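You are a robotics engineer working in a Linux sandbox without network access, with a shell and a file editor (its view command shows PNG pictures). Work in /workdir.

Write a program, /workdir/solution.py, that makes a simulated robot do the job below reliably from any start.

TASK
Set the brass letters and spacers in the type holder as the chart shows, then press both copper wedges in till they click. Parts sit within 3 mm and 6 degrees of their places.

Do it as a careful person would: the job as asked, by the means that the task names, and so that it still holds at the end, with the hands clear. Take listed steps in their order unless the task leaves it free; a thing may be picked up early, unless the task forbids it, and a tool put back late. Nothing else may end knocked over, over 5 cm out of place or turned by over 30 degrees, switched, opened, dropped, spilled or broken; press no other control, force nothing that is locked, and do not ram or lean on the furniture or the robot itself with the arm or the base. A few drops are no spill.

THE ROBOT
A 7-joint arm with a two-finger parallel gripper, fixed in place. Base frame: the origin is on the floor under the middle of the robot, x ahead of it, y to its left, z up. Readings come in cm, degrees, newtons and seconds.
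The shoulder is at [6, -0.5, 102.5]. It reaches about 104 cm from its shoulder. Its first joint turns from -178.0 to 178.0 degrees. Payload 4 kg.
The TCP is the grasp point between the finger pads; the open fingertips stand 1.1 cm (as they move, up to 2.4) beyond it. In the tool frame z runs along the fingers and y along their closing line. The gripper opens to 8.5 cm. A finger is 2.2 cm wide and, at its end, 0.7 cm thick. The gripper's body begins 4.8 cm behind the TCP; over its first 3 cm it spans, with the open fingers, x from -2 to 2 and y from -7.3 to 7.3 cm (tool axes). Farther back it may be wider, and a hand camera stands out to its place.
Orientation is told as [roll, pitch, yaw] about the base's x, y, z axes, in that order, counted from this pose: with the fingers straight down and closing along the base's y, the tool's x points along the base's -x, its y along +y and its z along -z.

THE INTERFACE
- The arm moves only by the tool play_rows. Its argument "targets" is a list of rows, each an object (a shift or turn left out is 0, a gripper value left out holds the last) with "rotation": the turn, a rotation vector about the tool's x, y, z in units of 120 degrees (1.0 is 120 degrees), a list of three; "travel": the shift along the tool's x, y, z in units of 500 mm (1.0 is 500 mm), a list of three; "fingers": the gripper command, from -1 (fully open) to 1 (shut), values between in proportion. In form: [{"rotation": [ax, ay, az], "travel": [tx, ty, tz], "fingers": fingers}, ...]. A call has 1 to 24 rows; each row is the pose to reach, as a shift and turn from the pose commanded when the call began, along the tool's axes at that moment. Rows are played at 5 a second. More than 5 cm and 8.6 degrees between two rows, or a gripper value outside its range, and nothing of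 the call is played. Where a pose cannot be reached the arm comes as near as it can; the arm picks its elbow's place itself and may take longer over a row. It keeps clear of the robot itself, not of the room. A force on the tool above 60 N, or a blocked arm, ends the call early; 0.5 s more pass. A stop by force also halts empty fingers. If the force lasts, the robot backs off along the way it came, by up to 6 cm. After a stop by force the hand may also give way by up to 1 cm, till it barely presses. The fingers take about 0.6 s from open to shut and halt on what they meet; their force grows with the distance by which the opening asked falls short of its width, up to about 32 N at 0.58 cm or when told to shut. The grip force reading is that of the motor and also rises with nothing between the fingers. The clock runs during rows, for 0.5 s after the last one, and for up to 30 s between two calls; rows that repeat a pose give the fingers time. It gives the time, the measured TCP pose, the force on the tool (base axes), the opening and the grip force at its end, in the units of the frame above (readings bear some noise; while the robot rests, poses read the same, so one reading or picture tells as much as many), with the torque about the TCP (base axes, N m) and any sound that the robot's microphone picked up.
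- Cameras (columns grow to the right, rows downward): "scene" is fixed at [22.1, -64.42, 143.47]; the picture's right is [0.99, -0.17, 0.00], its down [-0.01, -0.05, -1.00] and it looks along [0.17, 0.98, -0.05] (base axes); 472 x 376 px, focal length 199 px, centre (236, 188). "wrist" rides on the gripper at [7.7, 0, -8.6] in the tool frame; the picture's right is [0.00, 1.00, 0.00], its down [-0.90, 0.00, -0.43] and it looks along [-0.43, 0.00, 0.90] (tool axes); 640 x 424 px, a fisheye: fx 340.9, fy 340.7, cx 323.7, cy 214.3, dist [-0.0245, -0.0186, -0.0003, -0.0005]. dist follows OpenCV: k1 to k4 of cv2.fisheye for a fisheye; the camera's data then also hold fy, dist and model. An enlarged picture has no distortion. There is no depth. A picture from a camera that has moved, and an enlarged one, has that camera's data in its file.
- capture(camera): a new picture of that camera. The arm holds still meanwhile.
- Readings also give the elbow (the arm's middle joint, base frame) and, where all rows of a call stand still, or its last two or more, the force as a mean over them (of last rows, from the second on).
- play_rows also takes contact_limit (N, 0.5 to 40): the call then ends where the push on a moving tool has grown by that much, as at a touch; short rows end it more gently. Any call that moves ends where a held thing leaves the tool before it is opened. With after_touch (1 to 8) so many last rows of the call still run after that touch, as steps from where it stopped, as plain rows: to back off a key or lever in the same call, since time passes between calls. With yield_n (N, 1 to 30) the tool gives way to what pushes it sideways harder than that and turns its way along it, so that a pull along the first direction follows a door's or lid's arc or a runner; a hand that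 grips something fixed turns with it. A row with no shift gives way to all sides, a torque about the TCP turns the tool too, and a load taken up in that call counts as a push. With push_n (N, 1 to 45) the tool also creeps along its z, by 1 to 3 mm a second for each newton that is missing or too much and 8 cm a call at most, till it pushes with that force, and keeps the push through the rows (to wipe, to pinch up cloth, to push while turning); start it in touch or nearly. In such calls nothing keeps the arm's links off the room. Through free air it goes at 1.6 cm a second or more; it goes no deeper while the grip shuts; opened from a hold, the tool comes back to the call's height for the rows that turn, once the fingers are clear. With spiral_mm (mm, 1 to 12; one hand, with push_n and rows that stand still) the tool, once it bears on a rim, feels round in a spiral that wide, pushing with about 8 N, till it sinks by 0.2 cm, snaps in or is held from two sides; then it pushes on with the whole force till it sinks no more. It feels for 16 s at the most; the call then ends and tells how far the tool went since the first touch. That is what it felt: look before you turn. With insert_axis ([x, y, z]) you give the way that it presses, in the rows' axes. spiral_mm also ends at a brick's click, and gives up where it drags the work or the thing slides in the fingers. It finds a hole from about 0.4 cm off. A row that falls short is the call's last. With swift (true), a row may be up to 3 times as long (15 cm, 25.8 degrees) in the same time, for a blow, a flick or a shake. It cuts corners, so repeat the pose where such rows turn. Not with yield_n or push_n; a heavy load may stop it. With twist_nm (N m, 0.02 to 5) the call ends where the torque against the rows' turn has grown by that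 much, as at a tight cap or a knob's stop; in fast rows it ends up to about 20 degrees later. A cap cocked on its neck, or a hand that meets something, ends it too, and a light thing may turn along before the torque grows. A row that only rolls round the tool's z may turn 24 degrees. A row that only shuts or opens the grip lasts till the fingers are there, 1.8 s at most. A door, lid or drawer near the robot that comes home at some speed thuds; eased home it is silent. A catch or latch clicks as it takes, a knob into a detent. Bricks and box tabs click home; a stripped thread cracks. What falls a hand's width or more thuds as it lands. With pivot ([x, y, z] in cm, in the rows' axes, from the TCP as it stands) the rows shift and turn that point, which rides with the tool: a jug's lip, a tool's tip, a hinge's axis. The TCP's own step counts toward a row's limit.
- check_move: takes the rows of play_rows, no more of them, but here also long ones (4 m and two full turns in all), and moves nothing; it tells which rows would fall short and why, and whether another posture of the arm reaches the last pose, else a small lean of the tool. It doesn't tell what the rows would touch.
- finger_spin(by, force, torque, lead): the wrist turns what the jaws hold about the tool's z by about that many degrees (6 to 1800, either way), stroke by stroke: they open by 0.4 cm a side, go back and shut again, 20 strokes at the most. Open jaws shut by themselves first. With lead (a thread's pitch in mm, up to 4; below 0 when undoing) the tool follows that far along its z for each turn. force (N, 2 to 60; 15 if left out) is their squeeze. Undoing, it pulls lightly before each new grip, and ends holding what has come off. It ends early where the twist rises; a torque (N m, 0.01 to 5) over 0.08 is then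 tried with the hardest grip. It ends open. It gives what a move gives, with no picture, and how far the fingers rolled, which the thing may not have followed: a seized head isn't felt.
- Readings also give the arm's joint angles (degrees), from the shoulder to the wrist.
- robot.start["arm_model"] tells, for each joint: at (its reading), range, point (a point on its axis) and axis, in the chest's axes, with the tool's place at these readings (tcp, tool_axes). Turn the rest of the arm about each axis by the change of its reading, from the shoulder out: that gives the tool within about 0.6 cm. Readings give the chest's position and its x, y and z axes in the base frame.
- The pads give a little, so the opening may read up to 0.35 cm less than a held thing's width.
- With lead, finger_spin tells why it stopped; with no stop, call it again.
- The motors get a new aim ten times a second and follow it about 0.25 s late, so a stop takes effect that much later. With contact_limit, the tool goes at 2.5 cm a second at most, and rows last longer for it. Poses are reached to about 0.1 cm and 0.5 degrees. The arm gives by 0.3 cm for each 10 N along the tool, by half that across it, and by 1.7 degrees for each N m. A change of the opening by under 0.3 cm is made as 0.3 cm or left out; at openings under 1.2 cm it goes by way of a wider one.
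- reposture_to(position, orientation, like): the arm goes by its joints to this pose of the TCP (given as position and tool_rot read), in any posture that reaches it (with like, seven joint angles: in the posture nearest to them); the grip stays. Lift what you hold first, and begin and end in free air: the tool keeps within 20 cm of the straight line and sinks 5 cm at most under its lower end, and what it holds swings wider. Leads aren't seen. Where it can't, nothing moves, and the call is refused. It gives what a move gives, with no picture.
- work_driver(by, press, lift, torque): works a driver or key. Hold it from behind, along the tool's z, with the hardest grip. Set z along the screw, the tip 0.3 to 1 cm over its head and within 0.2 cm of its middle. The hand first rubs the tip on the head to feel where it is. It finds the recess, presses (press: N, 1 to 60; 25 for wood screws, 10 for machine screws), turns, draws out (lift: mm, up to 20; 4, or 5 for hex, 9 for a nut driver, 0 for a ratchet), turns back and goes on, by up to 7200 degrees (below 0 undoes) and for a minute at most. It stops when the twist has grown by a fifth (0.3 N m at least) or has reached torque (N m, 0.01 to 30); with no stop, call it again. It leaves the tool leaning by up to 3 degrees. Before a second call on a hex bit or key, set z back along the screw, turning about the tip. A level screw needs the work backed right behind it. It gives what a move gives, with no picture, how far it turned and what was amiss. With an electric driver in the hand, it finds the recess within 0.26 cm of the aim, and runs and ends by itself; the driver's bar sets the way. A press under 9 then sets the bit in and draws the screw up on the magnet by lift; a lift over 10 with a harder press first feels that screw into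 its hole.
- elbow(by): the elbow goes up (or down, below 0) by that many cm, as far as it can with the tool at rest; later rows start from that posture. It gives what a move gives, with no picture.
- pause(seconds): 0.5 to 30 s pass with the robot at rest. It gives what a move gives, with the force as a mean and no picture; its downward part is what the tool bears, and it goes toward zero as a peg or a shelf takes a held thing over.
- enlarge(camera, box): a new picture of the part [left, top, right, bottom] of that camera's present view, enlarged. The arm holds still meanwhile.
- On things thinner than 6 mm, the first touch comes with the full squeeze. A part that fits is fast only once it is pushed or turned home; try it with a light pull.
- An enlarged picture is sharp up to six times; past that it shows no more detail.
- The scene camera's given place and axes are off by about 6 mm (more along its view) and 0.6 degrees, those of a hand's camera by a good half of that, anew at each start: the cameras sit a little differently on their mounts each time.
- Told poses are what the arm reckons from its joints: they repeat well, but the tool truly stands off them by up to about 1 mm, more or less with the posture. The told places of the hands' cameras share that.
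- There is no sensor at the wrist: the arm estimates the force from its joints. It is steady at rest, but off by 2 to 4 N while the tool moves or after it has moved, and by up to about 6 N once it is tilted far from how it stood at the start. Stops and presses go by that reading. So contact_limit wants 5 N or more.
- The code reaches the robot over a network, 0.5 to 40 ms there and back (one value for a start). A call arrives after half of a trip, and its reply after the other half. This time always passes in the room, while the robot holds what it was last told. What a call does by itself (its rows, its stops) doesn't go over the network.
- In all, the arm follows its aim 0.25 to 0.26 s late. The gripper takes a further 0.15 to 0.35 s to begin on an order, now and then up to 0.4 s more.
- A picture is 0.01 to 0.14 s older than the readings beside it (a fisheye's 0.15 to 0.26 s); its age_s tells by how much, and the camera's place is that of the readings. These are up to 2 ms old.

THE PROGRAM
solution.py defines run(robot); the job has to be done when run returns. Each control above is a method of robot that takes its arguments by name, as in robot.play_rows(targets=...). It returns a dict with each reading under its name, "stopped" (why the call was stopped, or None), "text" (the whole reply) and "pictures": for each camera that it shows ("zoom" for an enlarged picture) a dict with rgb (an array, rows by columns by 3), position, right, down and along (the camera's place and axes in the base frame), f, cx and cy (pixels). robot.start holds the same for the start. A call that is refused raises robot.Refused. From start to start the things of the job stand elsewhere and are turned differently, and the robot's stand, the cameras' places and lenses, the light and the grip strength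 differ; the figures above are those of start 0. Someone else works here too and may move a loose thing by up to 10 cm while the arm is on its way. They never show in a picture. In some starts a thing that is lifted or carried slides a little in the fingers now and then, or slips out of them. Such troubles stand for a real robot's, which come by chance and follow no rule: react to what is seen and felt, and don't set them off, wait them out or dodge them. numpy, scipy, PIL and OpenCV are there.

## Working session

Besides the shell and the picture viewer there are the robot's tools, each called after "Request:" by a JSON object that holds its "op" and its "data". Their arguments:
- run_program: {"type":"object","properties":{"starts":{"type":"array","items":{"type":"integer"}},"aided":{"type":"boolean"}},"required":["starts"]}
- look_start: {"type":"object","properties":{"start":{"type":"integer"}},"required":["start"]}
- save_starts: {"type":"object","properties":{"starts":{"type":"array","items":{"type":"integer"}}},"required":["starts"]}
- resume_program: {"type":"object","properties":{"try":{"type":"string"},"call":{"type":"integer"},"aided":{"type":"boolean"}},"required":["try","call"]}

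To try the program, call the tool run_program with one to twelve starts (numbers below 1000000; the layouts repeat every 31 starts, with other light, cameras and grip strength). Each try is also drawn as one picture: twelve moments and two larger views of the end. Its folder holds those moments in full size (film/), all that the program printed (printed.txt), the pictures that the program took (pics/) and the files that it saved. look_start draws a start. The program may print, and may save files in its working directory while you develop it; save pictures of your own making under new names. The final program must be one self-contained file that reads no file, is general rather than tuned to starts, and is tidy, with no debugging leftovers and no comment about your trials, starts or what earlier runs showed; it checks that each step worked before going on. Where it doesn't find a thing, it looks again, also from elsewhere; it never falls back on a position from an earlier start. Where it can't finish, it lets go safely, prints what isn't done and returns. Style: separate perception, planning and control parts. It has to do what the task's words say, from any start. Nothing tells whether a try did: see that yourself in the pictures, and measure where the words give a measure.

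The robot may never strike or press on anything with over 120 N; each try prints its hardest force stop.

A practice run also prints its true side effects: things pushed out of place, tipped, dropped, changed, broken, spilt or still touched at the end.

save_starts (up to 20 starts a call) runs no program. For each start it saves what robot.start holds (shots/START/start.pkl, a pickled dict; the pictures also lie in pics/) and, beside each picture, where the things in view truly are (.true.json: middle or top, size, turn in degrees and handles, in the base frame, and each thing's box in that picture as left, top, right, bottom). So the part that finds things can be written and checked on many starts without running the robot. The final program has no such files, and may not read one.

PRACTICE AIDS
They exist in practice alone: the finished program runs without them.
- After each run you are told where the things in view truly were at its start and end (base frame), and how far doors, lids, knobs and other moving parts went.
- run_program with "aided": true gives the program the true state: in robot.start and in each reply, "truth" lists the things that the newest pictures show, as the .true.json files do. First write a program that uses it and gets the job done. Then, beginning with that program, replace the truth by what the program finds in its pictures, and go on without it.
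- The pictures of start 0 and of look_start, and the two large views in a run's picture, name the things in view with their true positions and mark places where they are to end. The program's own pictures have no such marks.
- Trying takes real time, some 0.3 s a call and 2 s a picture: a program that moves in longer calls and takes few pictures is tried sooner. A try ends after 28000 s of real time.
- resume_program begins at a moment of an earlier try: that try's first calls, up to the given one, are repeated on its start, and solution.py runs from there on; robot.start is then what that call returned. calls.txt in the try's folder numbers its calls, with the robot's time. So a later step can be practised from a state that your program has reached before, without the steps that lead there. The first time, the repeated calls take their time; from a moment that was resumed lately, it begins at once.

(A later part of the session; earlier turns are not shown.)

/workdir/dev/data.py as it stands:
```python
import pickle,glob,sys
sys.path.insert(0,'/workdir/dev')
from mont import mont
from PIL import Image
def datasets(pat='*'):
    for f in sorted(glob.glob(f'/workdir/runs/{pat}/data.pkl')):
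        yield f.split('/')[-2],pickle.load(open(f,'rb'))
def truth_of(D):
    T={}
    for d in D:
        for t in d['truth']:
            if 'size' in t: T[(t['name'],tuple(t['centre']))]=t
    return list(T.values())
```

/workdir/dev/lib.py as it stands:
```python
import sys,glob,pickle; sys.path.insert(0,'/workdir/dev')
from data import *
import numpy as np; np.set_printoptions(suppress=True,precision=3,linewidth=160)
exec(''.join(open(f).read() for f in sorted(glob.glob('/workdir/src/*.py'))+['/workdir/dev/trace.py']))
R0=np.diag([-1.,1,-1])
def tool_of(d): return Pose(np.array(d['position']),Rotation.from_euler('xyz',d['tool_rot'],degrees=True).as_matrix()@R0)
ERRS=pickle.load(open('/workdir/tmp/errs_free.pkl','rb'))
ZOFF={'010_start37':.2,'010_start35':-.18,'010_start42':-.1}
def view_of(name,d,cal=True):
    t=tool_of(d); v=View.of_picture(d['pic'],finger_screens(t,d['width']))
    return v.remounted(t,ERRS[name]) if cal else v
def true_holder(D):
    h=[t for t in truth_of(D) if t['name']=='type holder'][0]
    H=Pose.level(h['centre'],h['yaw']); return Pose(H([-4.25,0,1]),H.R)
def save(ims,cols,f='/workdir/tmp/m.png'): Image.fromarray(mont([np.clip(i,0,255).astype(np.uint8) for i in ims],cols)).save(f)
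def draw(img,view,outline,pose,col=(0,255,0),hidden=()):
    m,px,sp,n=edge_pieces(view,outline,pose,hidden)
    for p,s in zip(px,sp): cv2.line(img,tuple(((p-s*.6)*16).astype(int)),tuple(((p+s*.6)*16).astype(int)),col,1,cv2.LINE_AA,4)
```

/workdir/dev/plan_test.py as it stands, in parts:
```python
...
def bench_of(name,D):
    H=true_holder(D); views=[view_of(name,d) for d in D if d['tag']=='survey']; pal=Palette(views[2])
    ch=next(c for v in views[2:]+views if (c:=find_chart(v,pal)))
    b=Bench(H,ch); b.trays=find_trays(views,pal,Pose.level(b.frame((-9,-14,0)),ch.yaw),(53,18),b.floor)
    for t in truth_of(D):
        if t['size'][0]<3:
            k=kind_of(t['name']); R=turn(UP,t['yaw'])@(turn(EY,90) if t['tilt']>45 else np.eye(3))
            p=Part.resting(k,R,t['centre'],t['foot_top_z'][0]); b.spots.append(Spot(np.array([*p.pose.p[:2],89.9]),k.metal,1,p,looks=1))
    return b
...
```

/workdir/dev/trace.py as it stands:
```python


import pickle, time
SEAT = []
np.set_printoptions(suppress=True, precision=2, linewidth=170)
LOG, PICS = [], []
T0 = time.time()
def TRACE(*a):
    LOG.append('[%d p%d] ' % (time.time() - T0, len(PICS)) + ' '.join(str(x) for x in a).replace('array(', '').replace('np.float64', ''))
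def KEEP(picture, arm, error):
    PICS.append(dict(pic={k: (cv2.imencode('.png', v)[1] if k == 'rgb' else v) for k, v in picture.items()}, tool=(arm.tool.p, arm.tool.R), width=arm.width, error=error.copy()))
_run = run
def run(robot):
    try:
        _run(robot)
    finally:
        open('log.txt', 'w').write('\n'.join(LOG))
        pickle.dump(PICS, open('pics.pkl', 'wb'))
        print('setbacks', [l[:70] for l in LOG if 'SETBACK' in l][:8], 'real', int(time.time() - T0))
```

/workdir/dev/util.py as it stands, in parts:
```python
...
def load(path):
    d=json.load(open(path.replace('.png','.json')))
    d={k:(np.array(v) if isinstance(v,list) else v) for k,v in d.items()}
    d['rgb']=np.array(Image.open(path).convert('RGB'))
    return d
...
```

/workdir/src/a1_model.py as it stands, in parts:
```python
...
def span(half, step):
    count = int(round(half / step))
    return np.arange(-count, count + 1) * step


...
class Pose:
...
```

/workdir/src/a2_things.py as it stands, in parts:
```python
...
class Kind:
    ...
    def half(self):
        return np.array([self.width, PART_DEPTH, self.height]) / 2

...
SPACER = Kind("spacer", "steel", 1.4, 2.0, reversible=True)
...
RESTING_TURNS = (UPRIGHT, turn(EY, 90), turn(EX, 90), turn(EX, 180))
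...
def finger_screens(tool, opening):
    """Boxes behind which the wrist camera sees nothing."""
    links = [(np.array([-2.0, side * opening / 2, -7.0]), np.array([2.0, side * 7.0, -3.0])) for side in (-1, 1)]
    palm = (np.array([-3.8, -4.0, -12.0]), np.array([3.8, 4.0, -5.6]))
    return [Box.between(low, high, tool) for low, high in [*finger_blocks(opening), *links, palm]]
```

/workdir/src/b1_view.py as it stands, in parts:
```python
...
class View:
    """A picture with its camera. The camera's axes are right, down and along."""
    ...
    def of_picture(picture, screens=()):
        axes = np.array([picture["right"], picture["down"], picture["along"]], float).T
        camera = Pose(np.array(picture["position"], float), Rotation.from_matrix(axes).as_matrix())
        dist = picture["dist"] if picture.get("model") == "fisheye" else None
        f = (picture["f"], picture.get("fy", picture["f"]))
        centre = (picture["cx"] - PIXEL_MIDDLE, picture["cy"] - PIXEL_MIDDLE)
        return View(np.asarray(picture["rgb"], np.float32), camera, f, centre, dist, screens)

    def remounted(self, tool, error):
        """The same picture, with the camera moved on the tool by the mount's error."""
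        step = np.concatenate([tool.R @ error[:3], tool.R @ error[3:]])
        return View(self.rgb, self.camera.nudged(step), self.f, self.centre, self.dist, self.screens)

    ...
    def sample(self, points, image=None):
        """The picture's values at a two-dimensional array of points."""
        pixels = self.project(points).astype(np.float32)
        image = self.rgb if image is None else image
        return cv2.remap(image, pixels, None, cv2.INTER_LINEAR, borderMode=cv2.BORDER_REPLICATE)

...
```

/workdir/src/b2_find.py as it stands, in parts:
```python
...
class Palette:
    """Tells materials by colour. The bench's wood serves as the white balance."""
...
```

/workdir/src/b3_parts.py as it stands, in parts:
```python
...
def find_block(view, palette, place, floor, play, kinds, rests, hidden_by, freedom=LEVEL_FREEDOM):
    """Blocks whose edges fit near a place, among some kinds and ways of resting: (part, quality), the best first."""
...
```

View /workdir/runs/017_start6/film.png

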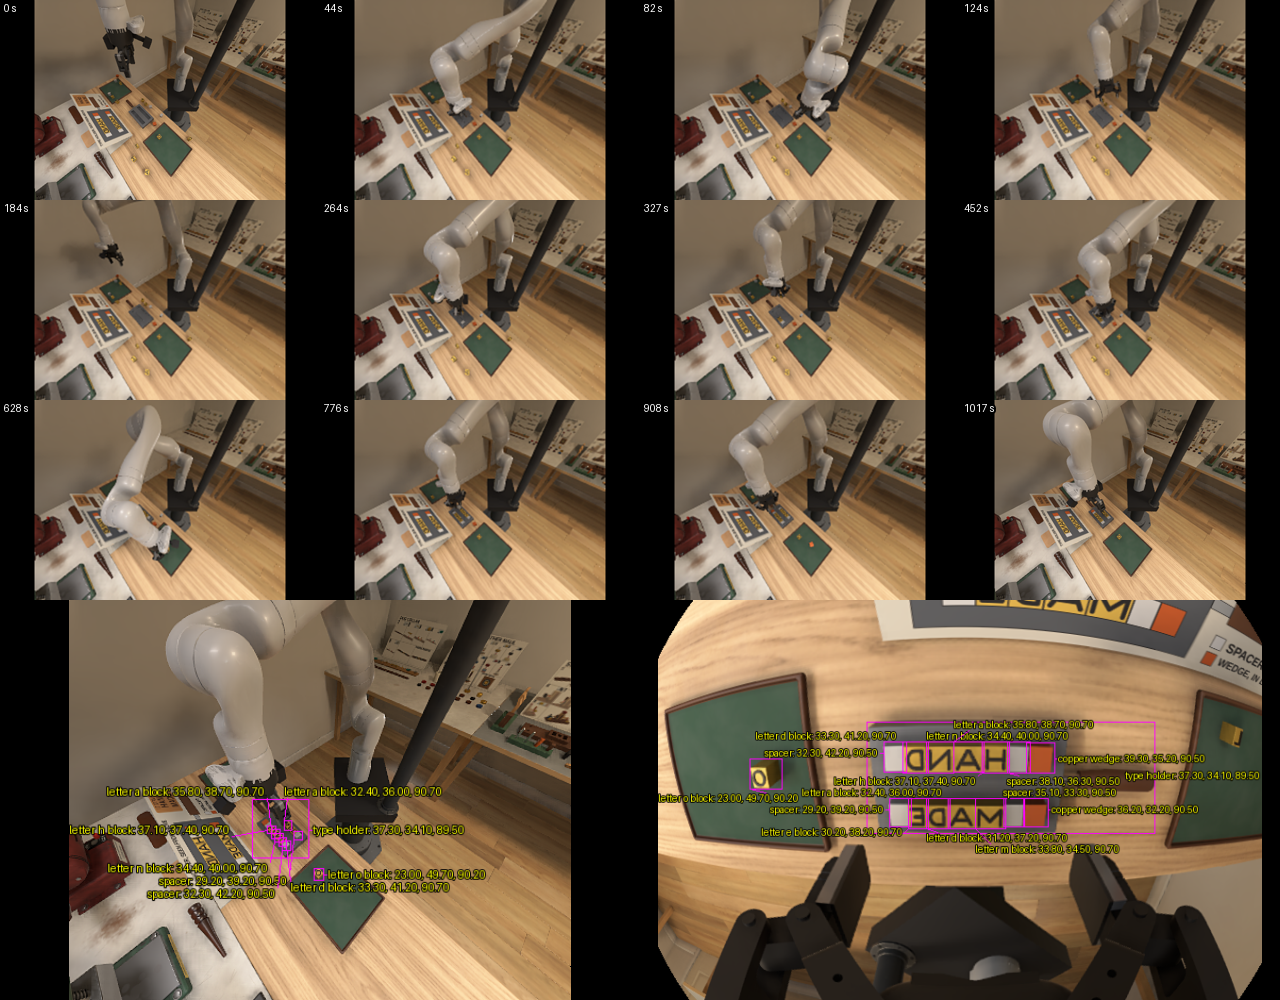

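```bash
cd /workdir && cat >> dev/lib.py <<'E'
def load_pics(run):
    P=pickle.load(open(f'/workdir/runs/{run}/pics.pkl','rb'))
    def get(n):
        d=P[n-1]; pic=dict(d['pic']); pic['rgb']=cv2.imdecode(pic['rgb'],1); tool=Pose(*d['tool'])
        v=View.of_picture(pic,finger_screens(tool,d['width']-.1)).remounted(tool,d['error']); v.tool=tool; return v
    return get
E
cat > tmp/t.py <<'E'
exec(open('/workdir/dev/lib.py').read())
g=load_pics('017_start6')
ims=[cv2.resize(g(n).rgb[150:490,150:490],(425,425),interpolation=cv2.INTER_CUBIC) for n in (26,27,51,138,139,140,132,133,134)]
save(ims,3)
E
python3 tmp/t.py
```

```text
(no output)
```

View /workdir/tmp/m.png

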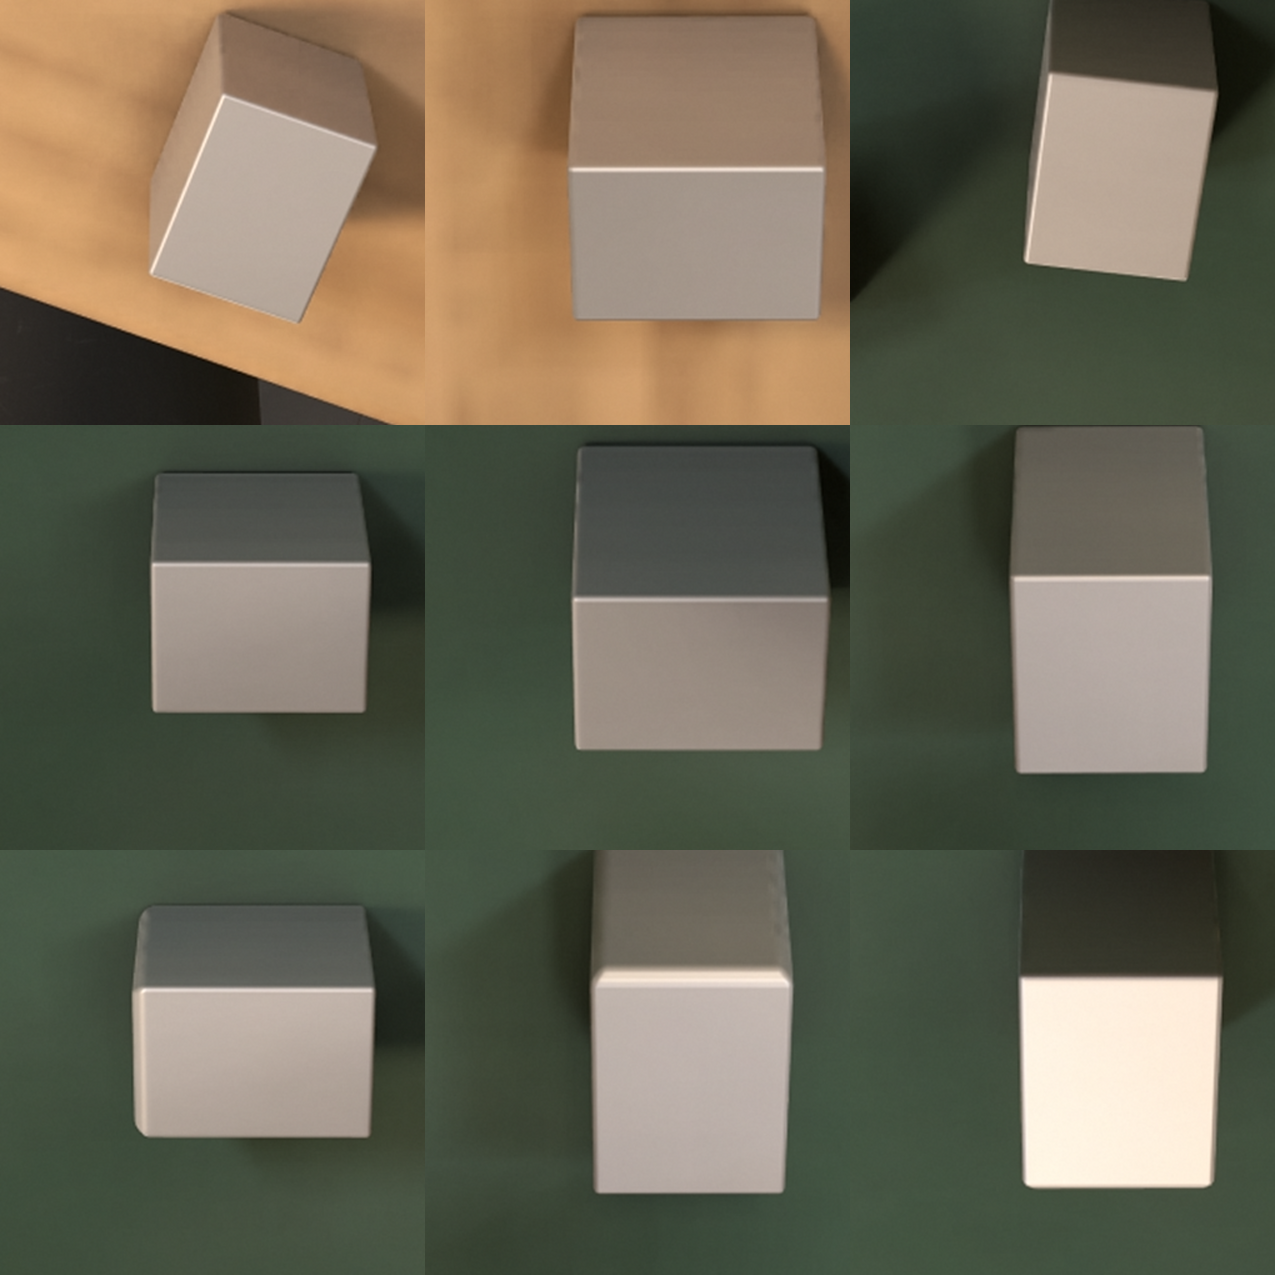

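```bash
cd /workdir && cat > tmp/t.py <<'E'
exec(open('/workdir/dev/lib.py').read())
def flat_shortfall(view,part):
    up=int(np.argmax(np.abs(part.pose.R[2]))); out=[]
    for axis in range(3):
        if axis==up: continue
        other=3-axis-up; steps=span(0.25,0.01)
        for side in(-1,1):
            pts=np.zeros((21,len(steps),3)); pts[...,up]=part.kind.half[up]*np.sign(part.pose.R[2,up])
            pts[...,other]=np.linspace(-.6,.6,21)[:,None]*part.kind.half[other]; pts[...,axis]=side*(part.kind.half[axis]+steps)
            prof=np.log(view.sample(part.pose(pts)).mean(0)+4)
            slope=np.linalg.norm(prof[2:]-prof[:-2],axis=1)
            on=np.flatnonzero(slope>0.035)
            out.append((-steps[on[0]+1] if len(on) else np.nan, steps[on[-1]+1]-steps[on[0]+1] if len(on) else np.nan))
    return np.array(out)
g=load_pics('017_start6'); pal=Palette(g(1))
for n,pl,fl in [(26,(21.94,36.89),0),(27,(21.94,36.89),0),(28,(21.94,36.89),0),(38,(28.98,30.93),0),(51,(58.18,21.18),.5),(58,(57.74,8.01),.5),(138,(16.95,53.19),.5),(132,(16.71,53.29),.5),(133,(16.71,53.29),.5),(134,(16.71,53.29),.5),(135,(16.71,53.29),.5)]:
    v=g(n); p,q=find_block(v,pal,np.array(pl),88.59+fl,.5,[SPACER],RESTING_TURNS[:3],[])[0]
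    o=flat_shortfall(v,p); print(n,p.pose.R[2].round(1),o[:,0],o[:,0].mean().round(3),o[:,1])
for name,D in datasets():
    pal=Palette(view_of(name,[d for d in D if d['tag']=='survey'][2])); r=[]
    for d in D:
        if d['tag'][0]=='near' and d['tag'][1]=='spacer':
            c=np.array(d['tag'][2]); t=[t for t in truth_of(D) if tuple(t['centre'])==tuple(c)][0]; v=view_of(name,d)
            p,q=find_block(v,pal,c,t['foot_top_z'][0]+ZOFF.get(name,0),.5,[SPACER],RESTING_TURNS[:3],[])[0]
            o=flat_shortfall(v,p); r.append((t['tilt'],o[:,0].mean().round(3),o[:,0] if t['tilt'] or o[:,0].mean()>.07 else '',o[:,1] if t['tilt'] else ''))
    print(name,*r)
E
python3 tmp/t.py 2>&1 | sed 's/np.float64//g'
```

```text
26 [-0.  0.  1.] [0.04 0.05 0.05 0.05] 0.048 [0.06 0.06 0.08 0.06]
27 [-0.  0.  1.] [0.03 0.06 0.02 0.05] 0.04 [0.08 0.09 0.04 0.07]
28 [-0. -0.  1.] [0.06 0.05 0.05 0.04] 0.05 [0.1  0.06 0.07 0.07]
38 [-0. -0.  1.] [0.04 0.05 0.04 0.03] 0.04 [0.06 0.07 0.09 0.05]
51 [ 0. -0.  1.] [0.05 0.05 0.04 0.03] 0.042 [0.09 0.14 0.07 0.06]
58 [-0. -0.  1.] [0.05 0.05 0.06 0.03] 0.048 [0.24 0.08 0.09 0.06]
138 [-0. -0.  1.] [0.04 0.06 0.04 0.06] 0.05 [0.07 0.09 0.08 0.09]
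132 [-0.  1.  0.] [0.04 0.06 0.12 0.04] 0.065 [0.07 0.09 0.15 0.08]
133 [-0.  1.  0.] [0.05 0.03 0.13 0.04] 0.062 [0.24 0.06 0.23 0.07]
134 [-0.  1. -0.] [0.05 0.03 0.13 0.06] 0.068 [0.08 0.06 0.08 0.12]
135 [-0.  1.  0.] [0.03 0.06 0.13 0.04] 0.065 [0.07 0.09 0.16 0.07]
009_start33 (0, (0.045), '', '') (0, (0.04), '', '') (0, (0.045), '', '') (0, (0.042), '', '')
009_start34 (0, (0.048), '', '') (0, (0.053), '', '') (0, (0.05), '', '')
009_start36 (0, (0.042), '', '') (0, (0.048), '', '')
009_start38 (0, (0.04), '', '') (0, (0.055), '', '') (0, (0.045), '', '')
010_start31 (90, (0.065), array([0.03, 0.06, 0.12, 0.05]), array([0.19, 0.21, 0.36, 0.12])) (0, (0.048), '', '')
010_start32
010_start35 (0, (0.048), '', '')
010_start37 (0, (0.045), '', '') (0, (0.035), '', '') (0, (0.038), '', '')
010_start39 (0, (0.048), '', '') (0, (0.053), '', '')
010_start40 (0, (0.04), '', '') (0, (0.04), '', '') (0, (0.042), '', '') (0, (0.042), '', '')
010_start41
010_start42 (0, (0.04), '', '') (0, (0.045), '', '')
```

```bash
cd /workdir && ls && wc -l src/*.py dev/*.py && cat dev/build.sh && cat dev/trace.py && cat src/a1_model.py src/a2_things.py
```

```text
dev
pics
runs
shots
solution.py
src
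start0
tmp
   155 src/a1_model.py
   218 src/a2_things.py
   205 src/b1_view.py
   200 src/b2_find.py
   111 src/b3_parts.py
    99 src/b4_check.py
   373 src/c_plan.py
   170 src/d_control.py
   577 src/e_job.py
    38 dev/base0.py
    56 dev/base1.py
    37 dev/collect.py
    13 dev/data.py
    33 dev/dims.py
    47 dev/dims2.py
    26 dev/dims3.py
    76 dev/exp_row.py
    20 dev/exp_touch.py
    35 dev/exp_wedge.py
    24 dev/lib.py
    14 dev/mont.py
    37 dev/plan_test.py
    19 dev/trace.py
    20 dev/util.py
  2603 total
#!/bin/bash
cd /workdir && cat src/*.py dev/trace.py > solution.py && python3 -m pyflakes solution.py 2>/dev/null; python3 -c "import ast;ast.parse(open('/workdir/solution.py').read())" && wc -l solution.py


import pickle, time
SEAT = []
np.set_printoptions(suppress=True, precision=2, linewidth=170)
LOG, PICS = [], []
T0 = time.time()
def TRACE(*a):
    LOG.append('[%d p%d] ' % (time.time() - T0, len(PICS)) + ' '.join(str(x) for x in a).replace('array(', '').replace('np.float64', ''))
def KEEP(picture, arm, error):
    PICS.append(dict(pic={k: (cv2.imencode('.png', v)[1] if k == 'rgb' else v) for k, v in picture.items()}, tool=(arm.tool.p, arm.tool.R), width=arm.width, error=error.copy()))
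_run = run
def run(robot):
    try:
        _run(robot)
    finally:
        open('log.txt', 'w').write('\n'.join(LOG))
        pickle.dump(PICS, open('pics.pkl', 'wb'))
        print('setbacks', [l[:70] for l in LOG if 'SETBACK' in l][:8], 'real', int(time.time() - T0))
"""Sets brass type, spacers and wedges in a type holder as its chart shows.

Lengths are in cm, angles in degrees, forces in N, all in the base frame unless a name says otherwise.
The file has five parts: models, perception, planning, control and the job itself.
"""
import itertools
from dataclasses import dataclass, field
from functools import cached_property, lru_cache

import cv2
import numpy as np
from scipy.optimize import least_squares
from scipy.spatial import ConvexHull
from scipy.spatial.transform import Rotation

# ======================================================================================
# Models: geometry of the things and of the hand
# ======================================================================================

EX, EY, UP = np.eye(3)


def turn(axis, degrees):
    """Rotation matrix about a unit axis."""
    return Rotation.from_rotvec(np.asarray(axis, float) * np.radians(degrees)).as_matrix()


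def wrap(degrees, period=360.0):
    return (degrees + period / 2) % period - period / 2


def heading(vector):
    return float(np.degrees(np.arctan2(vector[1], vector[0])))


def angle_between(a, b):
    return float(np.degrees(np.arccos(np.clip(a @ b / np.linalg.norm(a) / np.linalg.norm(b), -1, 1))))


def level_distance(a, b):
    return float(np.hypot(a[0] - b[0], a[1] - b[1]))


def grid(xs, ys=(0.0,), zs=(0.0,)):
    return np.array(list(itertools.product(xs, ys, zs)), float)


def span(half, step):
    count = int(round(half / step))
    return np.arange(-count, count + 1) * step


@dataclass(frozen=True, eq=False)
class Pose:
    p: np.ndarray
    R: np.ndarray

    def __call__(self, points):
        return np.asarray(points, float) @ self.R.T + self.p

    def __matmul__(self, other):
        return Pose(self(other.p), self.R @ other.R)

    def local(self, points):
        return (np.asarray(points, float) - self.p) @ self.R

    def inverse(self):
        return Pose(-self.p @ self.R, self.R.T)

    def shifted(self, by):
        return Pose(self.p + by, self.R)

    def nudged(self, step):
        """Shifted by step[:3] and turned about its own origin by step[3:] (radians)."""
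        return Pose(self.p + step[:3], Rotation.from_rotvec(step[3:]).as_matrix() @ self.R)

    @property
    def yaw(self):
        return heading(self.R[:, 0])

    @staticmethod
    def level(p, yaw):
        return Pose(np.array(p, float), turn(UP, yaw))


@dataclass(frozen=True, eq=False)
class Box:
    pose: Pose
    half: np.ndarray

    @staticmethod
    def between(low, high, frame):
        low, high = np.array(low, float), np.array(high, float)
        return Box(Pose(frame((low + high) / 2), frame.R), np.abs(high - low) / 2)

    def grown(self, by):
        return Box(self.pose, self.half + by)

    def corners(self):
        return self.pose(grid((-1, 1), (-1, 1), (-1, 1)) * self.half)

    def distance(self, points):
        """Signed distance of points to the box."""
        out = np.abs(self.pose.local(points)) - self.half
        return np.linalg.norm(np.maximum(out, 0), axis=-1) + np.minimum(out.max(axis=-1), 0)

    def hides(self, eye, points):
        """Which points lie behind or in the box, seen from the eye."""
        start = self.pose.local(eye)
        way = self.pose.local(points) - start
        way = np.where(np.abs(way) < 1e-9, 1e-9, way)
        near, far = (-self.half - start) / way, (self.half - start) / way
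        enter, leave = np.minimum(near, far).max(axis=-1), np.maximum(near, far).min(axis=-1)
        return (enter < leave) & (enter < 1) & (leave > 0)


class Outline:
    """Straight edges of a thing, cut into short pieces that can be sought in a picture."""

    def __init__(self, edges, piece):
        """edges: (start, end, normal of one face, normal of the other face)."""
        rows = []
        for start, end, one, other in edges:
            length = np.linalg.norm(end - start)
            count = max(1, int(round(length / piece)))
            for at in (np.arange(count) + 0.5) / count:
                rows.append((start + (end - start) * at, (end - start) / count / 2, one, other))
        self.middle, self.reach, self.one, self.other = (np.array(column, float) for column in zip(*rows))
        self.sharp = np.sum(self.one * self.other, axis=1) < 0.3

    def seen(self, eye):
        """The pieces that show as edges from a point given in the thing's frame."""
        sight = eye - self.middle
        one, other = np.sum(sight * self.one, axis=1) > 0, np.sum(sight * self.other, axis=1) > 0
        return (one != other) | (one & other & self.sharp)

    @staticmethod
    def of_solid(corners, piece):
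        hull = ConvexHull(corners)
        edges = []
        for face, neighbours in enumerate(hull.neighbors):
            for other in neighbours[neighbours > face]:
                normals = hull.equations[[face, other], :3]
                if normals[0] @ normals[1] < 0.9999:
                    edges.append((*corners[np.intersect1d(hull.simplices[face], hull.simplices[other])], *normals))
        return Outline(edges, piece)

    @staticmethod
    def of_rectangles(rectangles, piece, z=0.0):
        """rectangles: (left, bottom, right, top) in a plane across z."""
        edges = []
        for left, bottom, right, top in rectangles:
            ring = np.array([(left, bottom, z), (right, bottom, z), (right, top, z), (left, top, z)], float)
            edges += [(ring[k - 1], ring[k], UP, np.zeros(3)) for k in range(4)]
        return Outline(edges, piece)


# A part's frame has its origin in the middle of the body, x along the row and z from foot to head.
PART_DEPTH = 1.8
CHAMFER = 0.08
GLYPH_RISE = 0.13
STROKE_WIDTH = 0.25
WEDGE_TAPER, WEDGE_TAPER_LENGTH = 0.15, 0.9


@dataclass(frozen=True, eq=False)
class Kind:
    name: str
    metal: str
    width: float
    height: float
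    strokes: tuple = ()
    reversible: bool = False

    @property
    def half(self):
        return np.array([self.width, PART_DEPTH, self.height]) / 2

    @cached_property
    def corners(self):
        x, y, z = self.half
        levels = [(x, y, z), (x, y, CHAMFER - z), (x - CHAMFER, y - CHAMFER, -z)]
        if self.name == "wedge":
            levels[1:] = [(x, y, WEDGE_TAPER_LENGTH - z), (x - WEDGE_TAPER, y, CHAMFER - z),
                          (x - WEDGE_TAPER - CHAMFER / 4, y - CHAMFER, -z)]
        return np.vstack([grid((-a, a), (-b, b), (c,)) for a, b, c in levels])

    @cached_property
    def outline(self):
        return Outline.of_solid(self.corners, 0.3)

    @cached_property
    def head_outline(self):
        x, y, z = self.half
        return Outline.of_rectangles([(-x, -y, x, y)], 0.3, z)

    @lru_cache
    def glyph(self, scale):
        """The head as a picture whose rows run along y: 1 on the strokes, 0 beside them."""
        xs, ys = np.meshgrid(span(self.width / 2 - 0.05, 1 / scale), span(PART_DEPTH / 2 - 0.05, 1 / scale))
        points, distance = np.stack([xs, ys], axis=-1), np.inf
        for stroke in self.strokes:
            for start, end in zip(np.array(stroke)[:-1], np.array(stroke)[1:]):
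                at = np.clip((points - start) @ (end - start) / np.sum((end - start) ** 2), 0, 1)
                distance = np.minimum(distance, np.linalg.norm(points - start - at[..., None] * (end - start), axis=-1))
        return np.clip((STROKE_WIDTH / 2 - distance) * scale / 1.5 + 0.5, 0, 1).astype(np.float32)


def arc(middle, radius, start, end):
    return [(middle + radius * np.cos(a), 0.63 * np.sin(a)) for a in np.radians(np.linspace(start, end, 17))]


def letter(name, width, *strokes, reversible=False):
    """Strokes are given as the type shows them from above: mirrored."""
    return Kind(name, "brass", width, 2.2, strokes, reversible)


LETTERS = (
    letter("A", 1.95, [(-0.72, -0.62), (0, 0.62), (0.72, -0.62)], [(-0.48, -0.25), (0.48, -0.25)]),
    letter("D", 1.50, [(0.5, -0.63), (0.5, 0.63), *arc(0.05, 0.57, 90, 270), (0.5, -0.63)]),
    letter("E", 1.35, [(-0.42, 0.63), (0.42, 0.63), (0.42, -0.63), (-0.42, -0.63)], [(0.42, 0), (-0.18, 0)]),
    letter("H", 1.65, [(-0.56, -0.63), (-0.56, 0.63)], [(0.56, -0.63), (0.56, 0.63)], [(-0.56, 0), (0.56, 0)],
           reversible=True),
    letter("L", 1.25, [(0.36, 0.63), (0.36, -0.63), (-0.35, -0.63)]),
    letter("M", 2.10, [(-0.78, -0.63), (-0.78, 0.63), (0, -0.33), (0.78, 0.63), (0.78, -0.63)]),
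    letter("N", 1.80, [(-0.63, 0.63), (-0.63, -0.63), (0.63, 0.63), (0.63, -0.63)], reversible=True),
    letter("O", 1.73, arc(0, 0.58, 0, 360), reversible=True),
)
SPACER = Kind("spacer", "steel", 1.4, 2.0, reversible=True)
WEDGE = Kind("wedge", "copper", 1.6, 2.0, reversible=True)
KINDS_OF = {"brass": LETTERS, "steel": (SPACER,), "copper": (WEDGE,)}

UPRIGHT = np.eye(3)
RESTING_TURNS = (UPRIGHT, turn(EY, 90), turn(EX, 90), turn(EX, 180))


@dataclass(frozen=True, eq=False)
class Part:
    kind: Kind
    pose: Pose

    @staticmethod
    def resting(kind, R, place, floor):
        return Part(kind, Pose(np.array([place[0], place[1], floor + np.abs(R[2]) @ kind.half]), R))

    @property
    def upright(self):
        return self.pose.R[2, 2] > 0.9

    @property
    def lying(self):
        return abs(self.pose.R[2, 2]) < 0.7

    @property
    def box(self):
        rise = UP * GLYPH_RISE * bool(self.kind.strokes)
        return Box.between(-self.kind.half, self.kind.half + rise, self.pose)

    @property
    def half_height(self):
        return float(np.abs(self.pose.R[2]) @ self.kind.half)

    def reversed(self):
        """The same block with head and foot exchanged."""
        axis = EX if abs(self.pose.R[2, 0]) > 0.7 else EY
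        return Part(self.kind, Pose(self.pose.p, self.pose.R @ turn(axis, 180)))


def level_heading(pose):
    """The heading of a resting part's x axis, or of its y axis where x points up."""
    return heading(pose.R[:, int(abs(pose.R[2, 0]) > 0.7)])


# The holder's frame has its origin in the middle of the top face and x toward the handle.
HOLDER_HALF = np.array([6.995, 4.195])
HOLDER_HEIGHT = 2.0
HANDLE_END, HANDLE_RADIUS = 15.6, 1.05
CHANNEL_HALF = np.array([5.715, 0.9425])
CHANNEL_LINES = (2.1525, -2.1525)
CHANNEL_DEPTH = 1.0
HOLDER_OUTLINE = Outline.of_rectangles(
    [(*-HOLDER_HALF, *HOLDER_HALF)] + [(*((0, y) - CHANNEL_HALF), *((0, y) + CHANNEL_HALF)) for y in CHANNEL_LINES], 0.66)


def holder_boxes(holder):
    body = Box.between((*-HOLDER_HALF, -HOLDER_HEIGHT), (*HOLDER_HALF, 0), holder)
    handle = Box.between((HOLDER_HALF[0], -HANDLE_RADIUS, -HOLDER_HEIGHT), (HANDLE_END, HANDLE_RADIUS, 0.05), holder)
    return [body, handle]


@dataclass(frozen=True, eq=False)
class Slot:
    """A place in the holder: x is the part's middle once its row is pushed to the end away from the handle."""
    kind: Kind
    x: float
    y: float

    def part_at(self, holder, x=None, lift=0.0):
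        middle = (self.x if x is None else x, self.y, self.kind.height / 2 - CHANNEL_DEPTH + lift)
        return Part(self.kind, Pose(holder(middle), holder.R))


# The chart's frame has its origin in the middle of the grey drawing of the holder and y up the sheet.
CHART_SCALE = 1.52
CHART_LEAN = 40.0
CHART_SHEET = (-13.1, -7.45, 27.3, 9.3)
CHART_OUTLINE = Outline.of_rectangles([(*-HOLDER_HALF * CHART_SCALE, *HOLDER_HALF * CHART_SCALE), CHART_SHEET], 1.5)

TRAY_HALF = np.array([10.0, 8.0])
TRAY_FLOOR, TRAY_RIM_HEIGHT, TRAY_RIM_WIDTH = 0.5, 0.9, 0.8

FINGERS_DOWN = np.diag([-1.0, 1.0, -1.0])
PAD_HALF_WIDTH = 1.1
FULL_OPENING = 8.5
CAMERA_PLACE, CAMERA_AXIS = np.array([7.7, 0.0, -8.6]), np.array([-0.4322, 0.0, 0.9018])


def tool_pose(p, yaw, tilt=0.0):
    """The tool with its closing line level. A tilt above zero raises the camera and points the fingers to its side."""
    return Pose(np.array(p, float), turn(UP, yaw) @ FINGERS_DOWN @ turn(EY, tilt))


def tool_angles(tool):
    yaw = heading(tool.R[:, 1]) - 90
    along = turn(UP, -yaw) @ tool.R[:, 2]
    return yaw, heading((-along[2], -along[0]))


def tip_length(opening):
    """How far the fingertips stand beyond the TCP."""
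    return float(np.interp(opening, (0, 1.8, 3, 5, 7, FULL_OPENING), (2.39, 2.42, 2.36, 2.09, 1.65, 1.1)))


def finger_blocks(opening):
    """The fingers as (low corner, high corner) in the tool's frame: pads, their backs and their links."""
    inner, tip = opening / 2, tip_length(opening)
    shapes = ((PAD_HALF_WIDTH, 0.0, 0.75, 4.0, 0.0), (0.9, 0.6, 1.55, 5.5, 0.9), (2.0, 0.0, 3.3, 7.4, 4.2))
    return [(np.array([-x, side * (inner + near), tip - back]), np.array([x, side * (inner + far), tip - front]))
            for x, near, far, back, front in shapes for side in (-1, 1)]


BODY_BLOCKS = [
    (np.array([-2.0, -7.3, -7.8]), np.array([2.0, 7.3, -4.8])),
    (np.array([-4.0, -4.5, -15.0]), np.array([4.0, 4.5, -7.0])),
    (np.array([3.0, -2.2, -14.0]), np.array([10.3, 2.2, -6.8])),
    (np.array([-5.0, -5.0, -36.0]), np.array([7.0, 5.0, -15.0])),
]


@lru_cache
def hand_blocks(opening):
    return [Box.between(low, high, Pose(np.zeros(3), np.eye(3))) for low, high in finger_blocks(opening) + BODY_BLOCKS]


@lru_cache
def hand_points(opening, load=None):
    """Points on the surface of the hand and its load, in the tool's frame; they lie closest on the fingers."""
    if load:
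        return np.vstack([hand_points(opening), load.box.corners()])
    points = []
    for low, high in finger_blocks(opening) + BODY_BLOCKS:
        step = 0.55 if max(low[2], high[2]) > 0 else 1.6 if max(low[2], high[2]) > -10 else 3.0
        counts = np.ceil(np.abs(high - low) / step).astype(int)
        cells = grid(*(range(count + 1) for count in counts))
        points.append((low + cells / counts * (high - low))[np.any((cells == 0) | (cells == counts), axis=1)])
    return np.vstack(points)


def finger_screens(tool, opening):
    """Boxes behind which the wrist camera sees nothing."""
    links = [(np.array([-2.0, side * opening / 2, -7.0]), np.array([2.0, side * 7.0, -3.0])) for side in (-1, 1)]
    palm = (np.array([-3.8, -4.0, -12.0]), np.array([3.8, 4.0, -5.6]))
    return [Box.between(low, high, tool) for low, high in [*finger_blocks(opening), *links, palm]]
```

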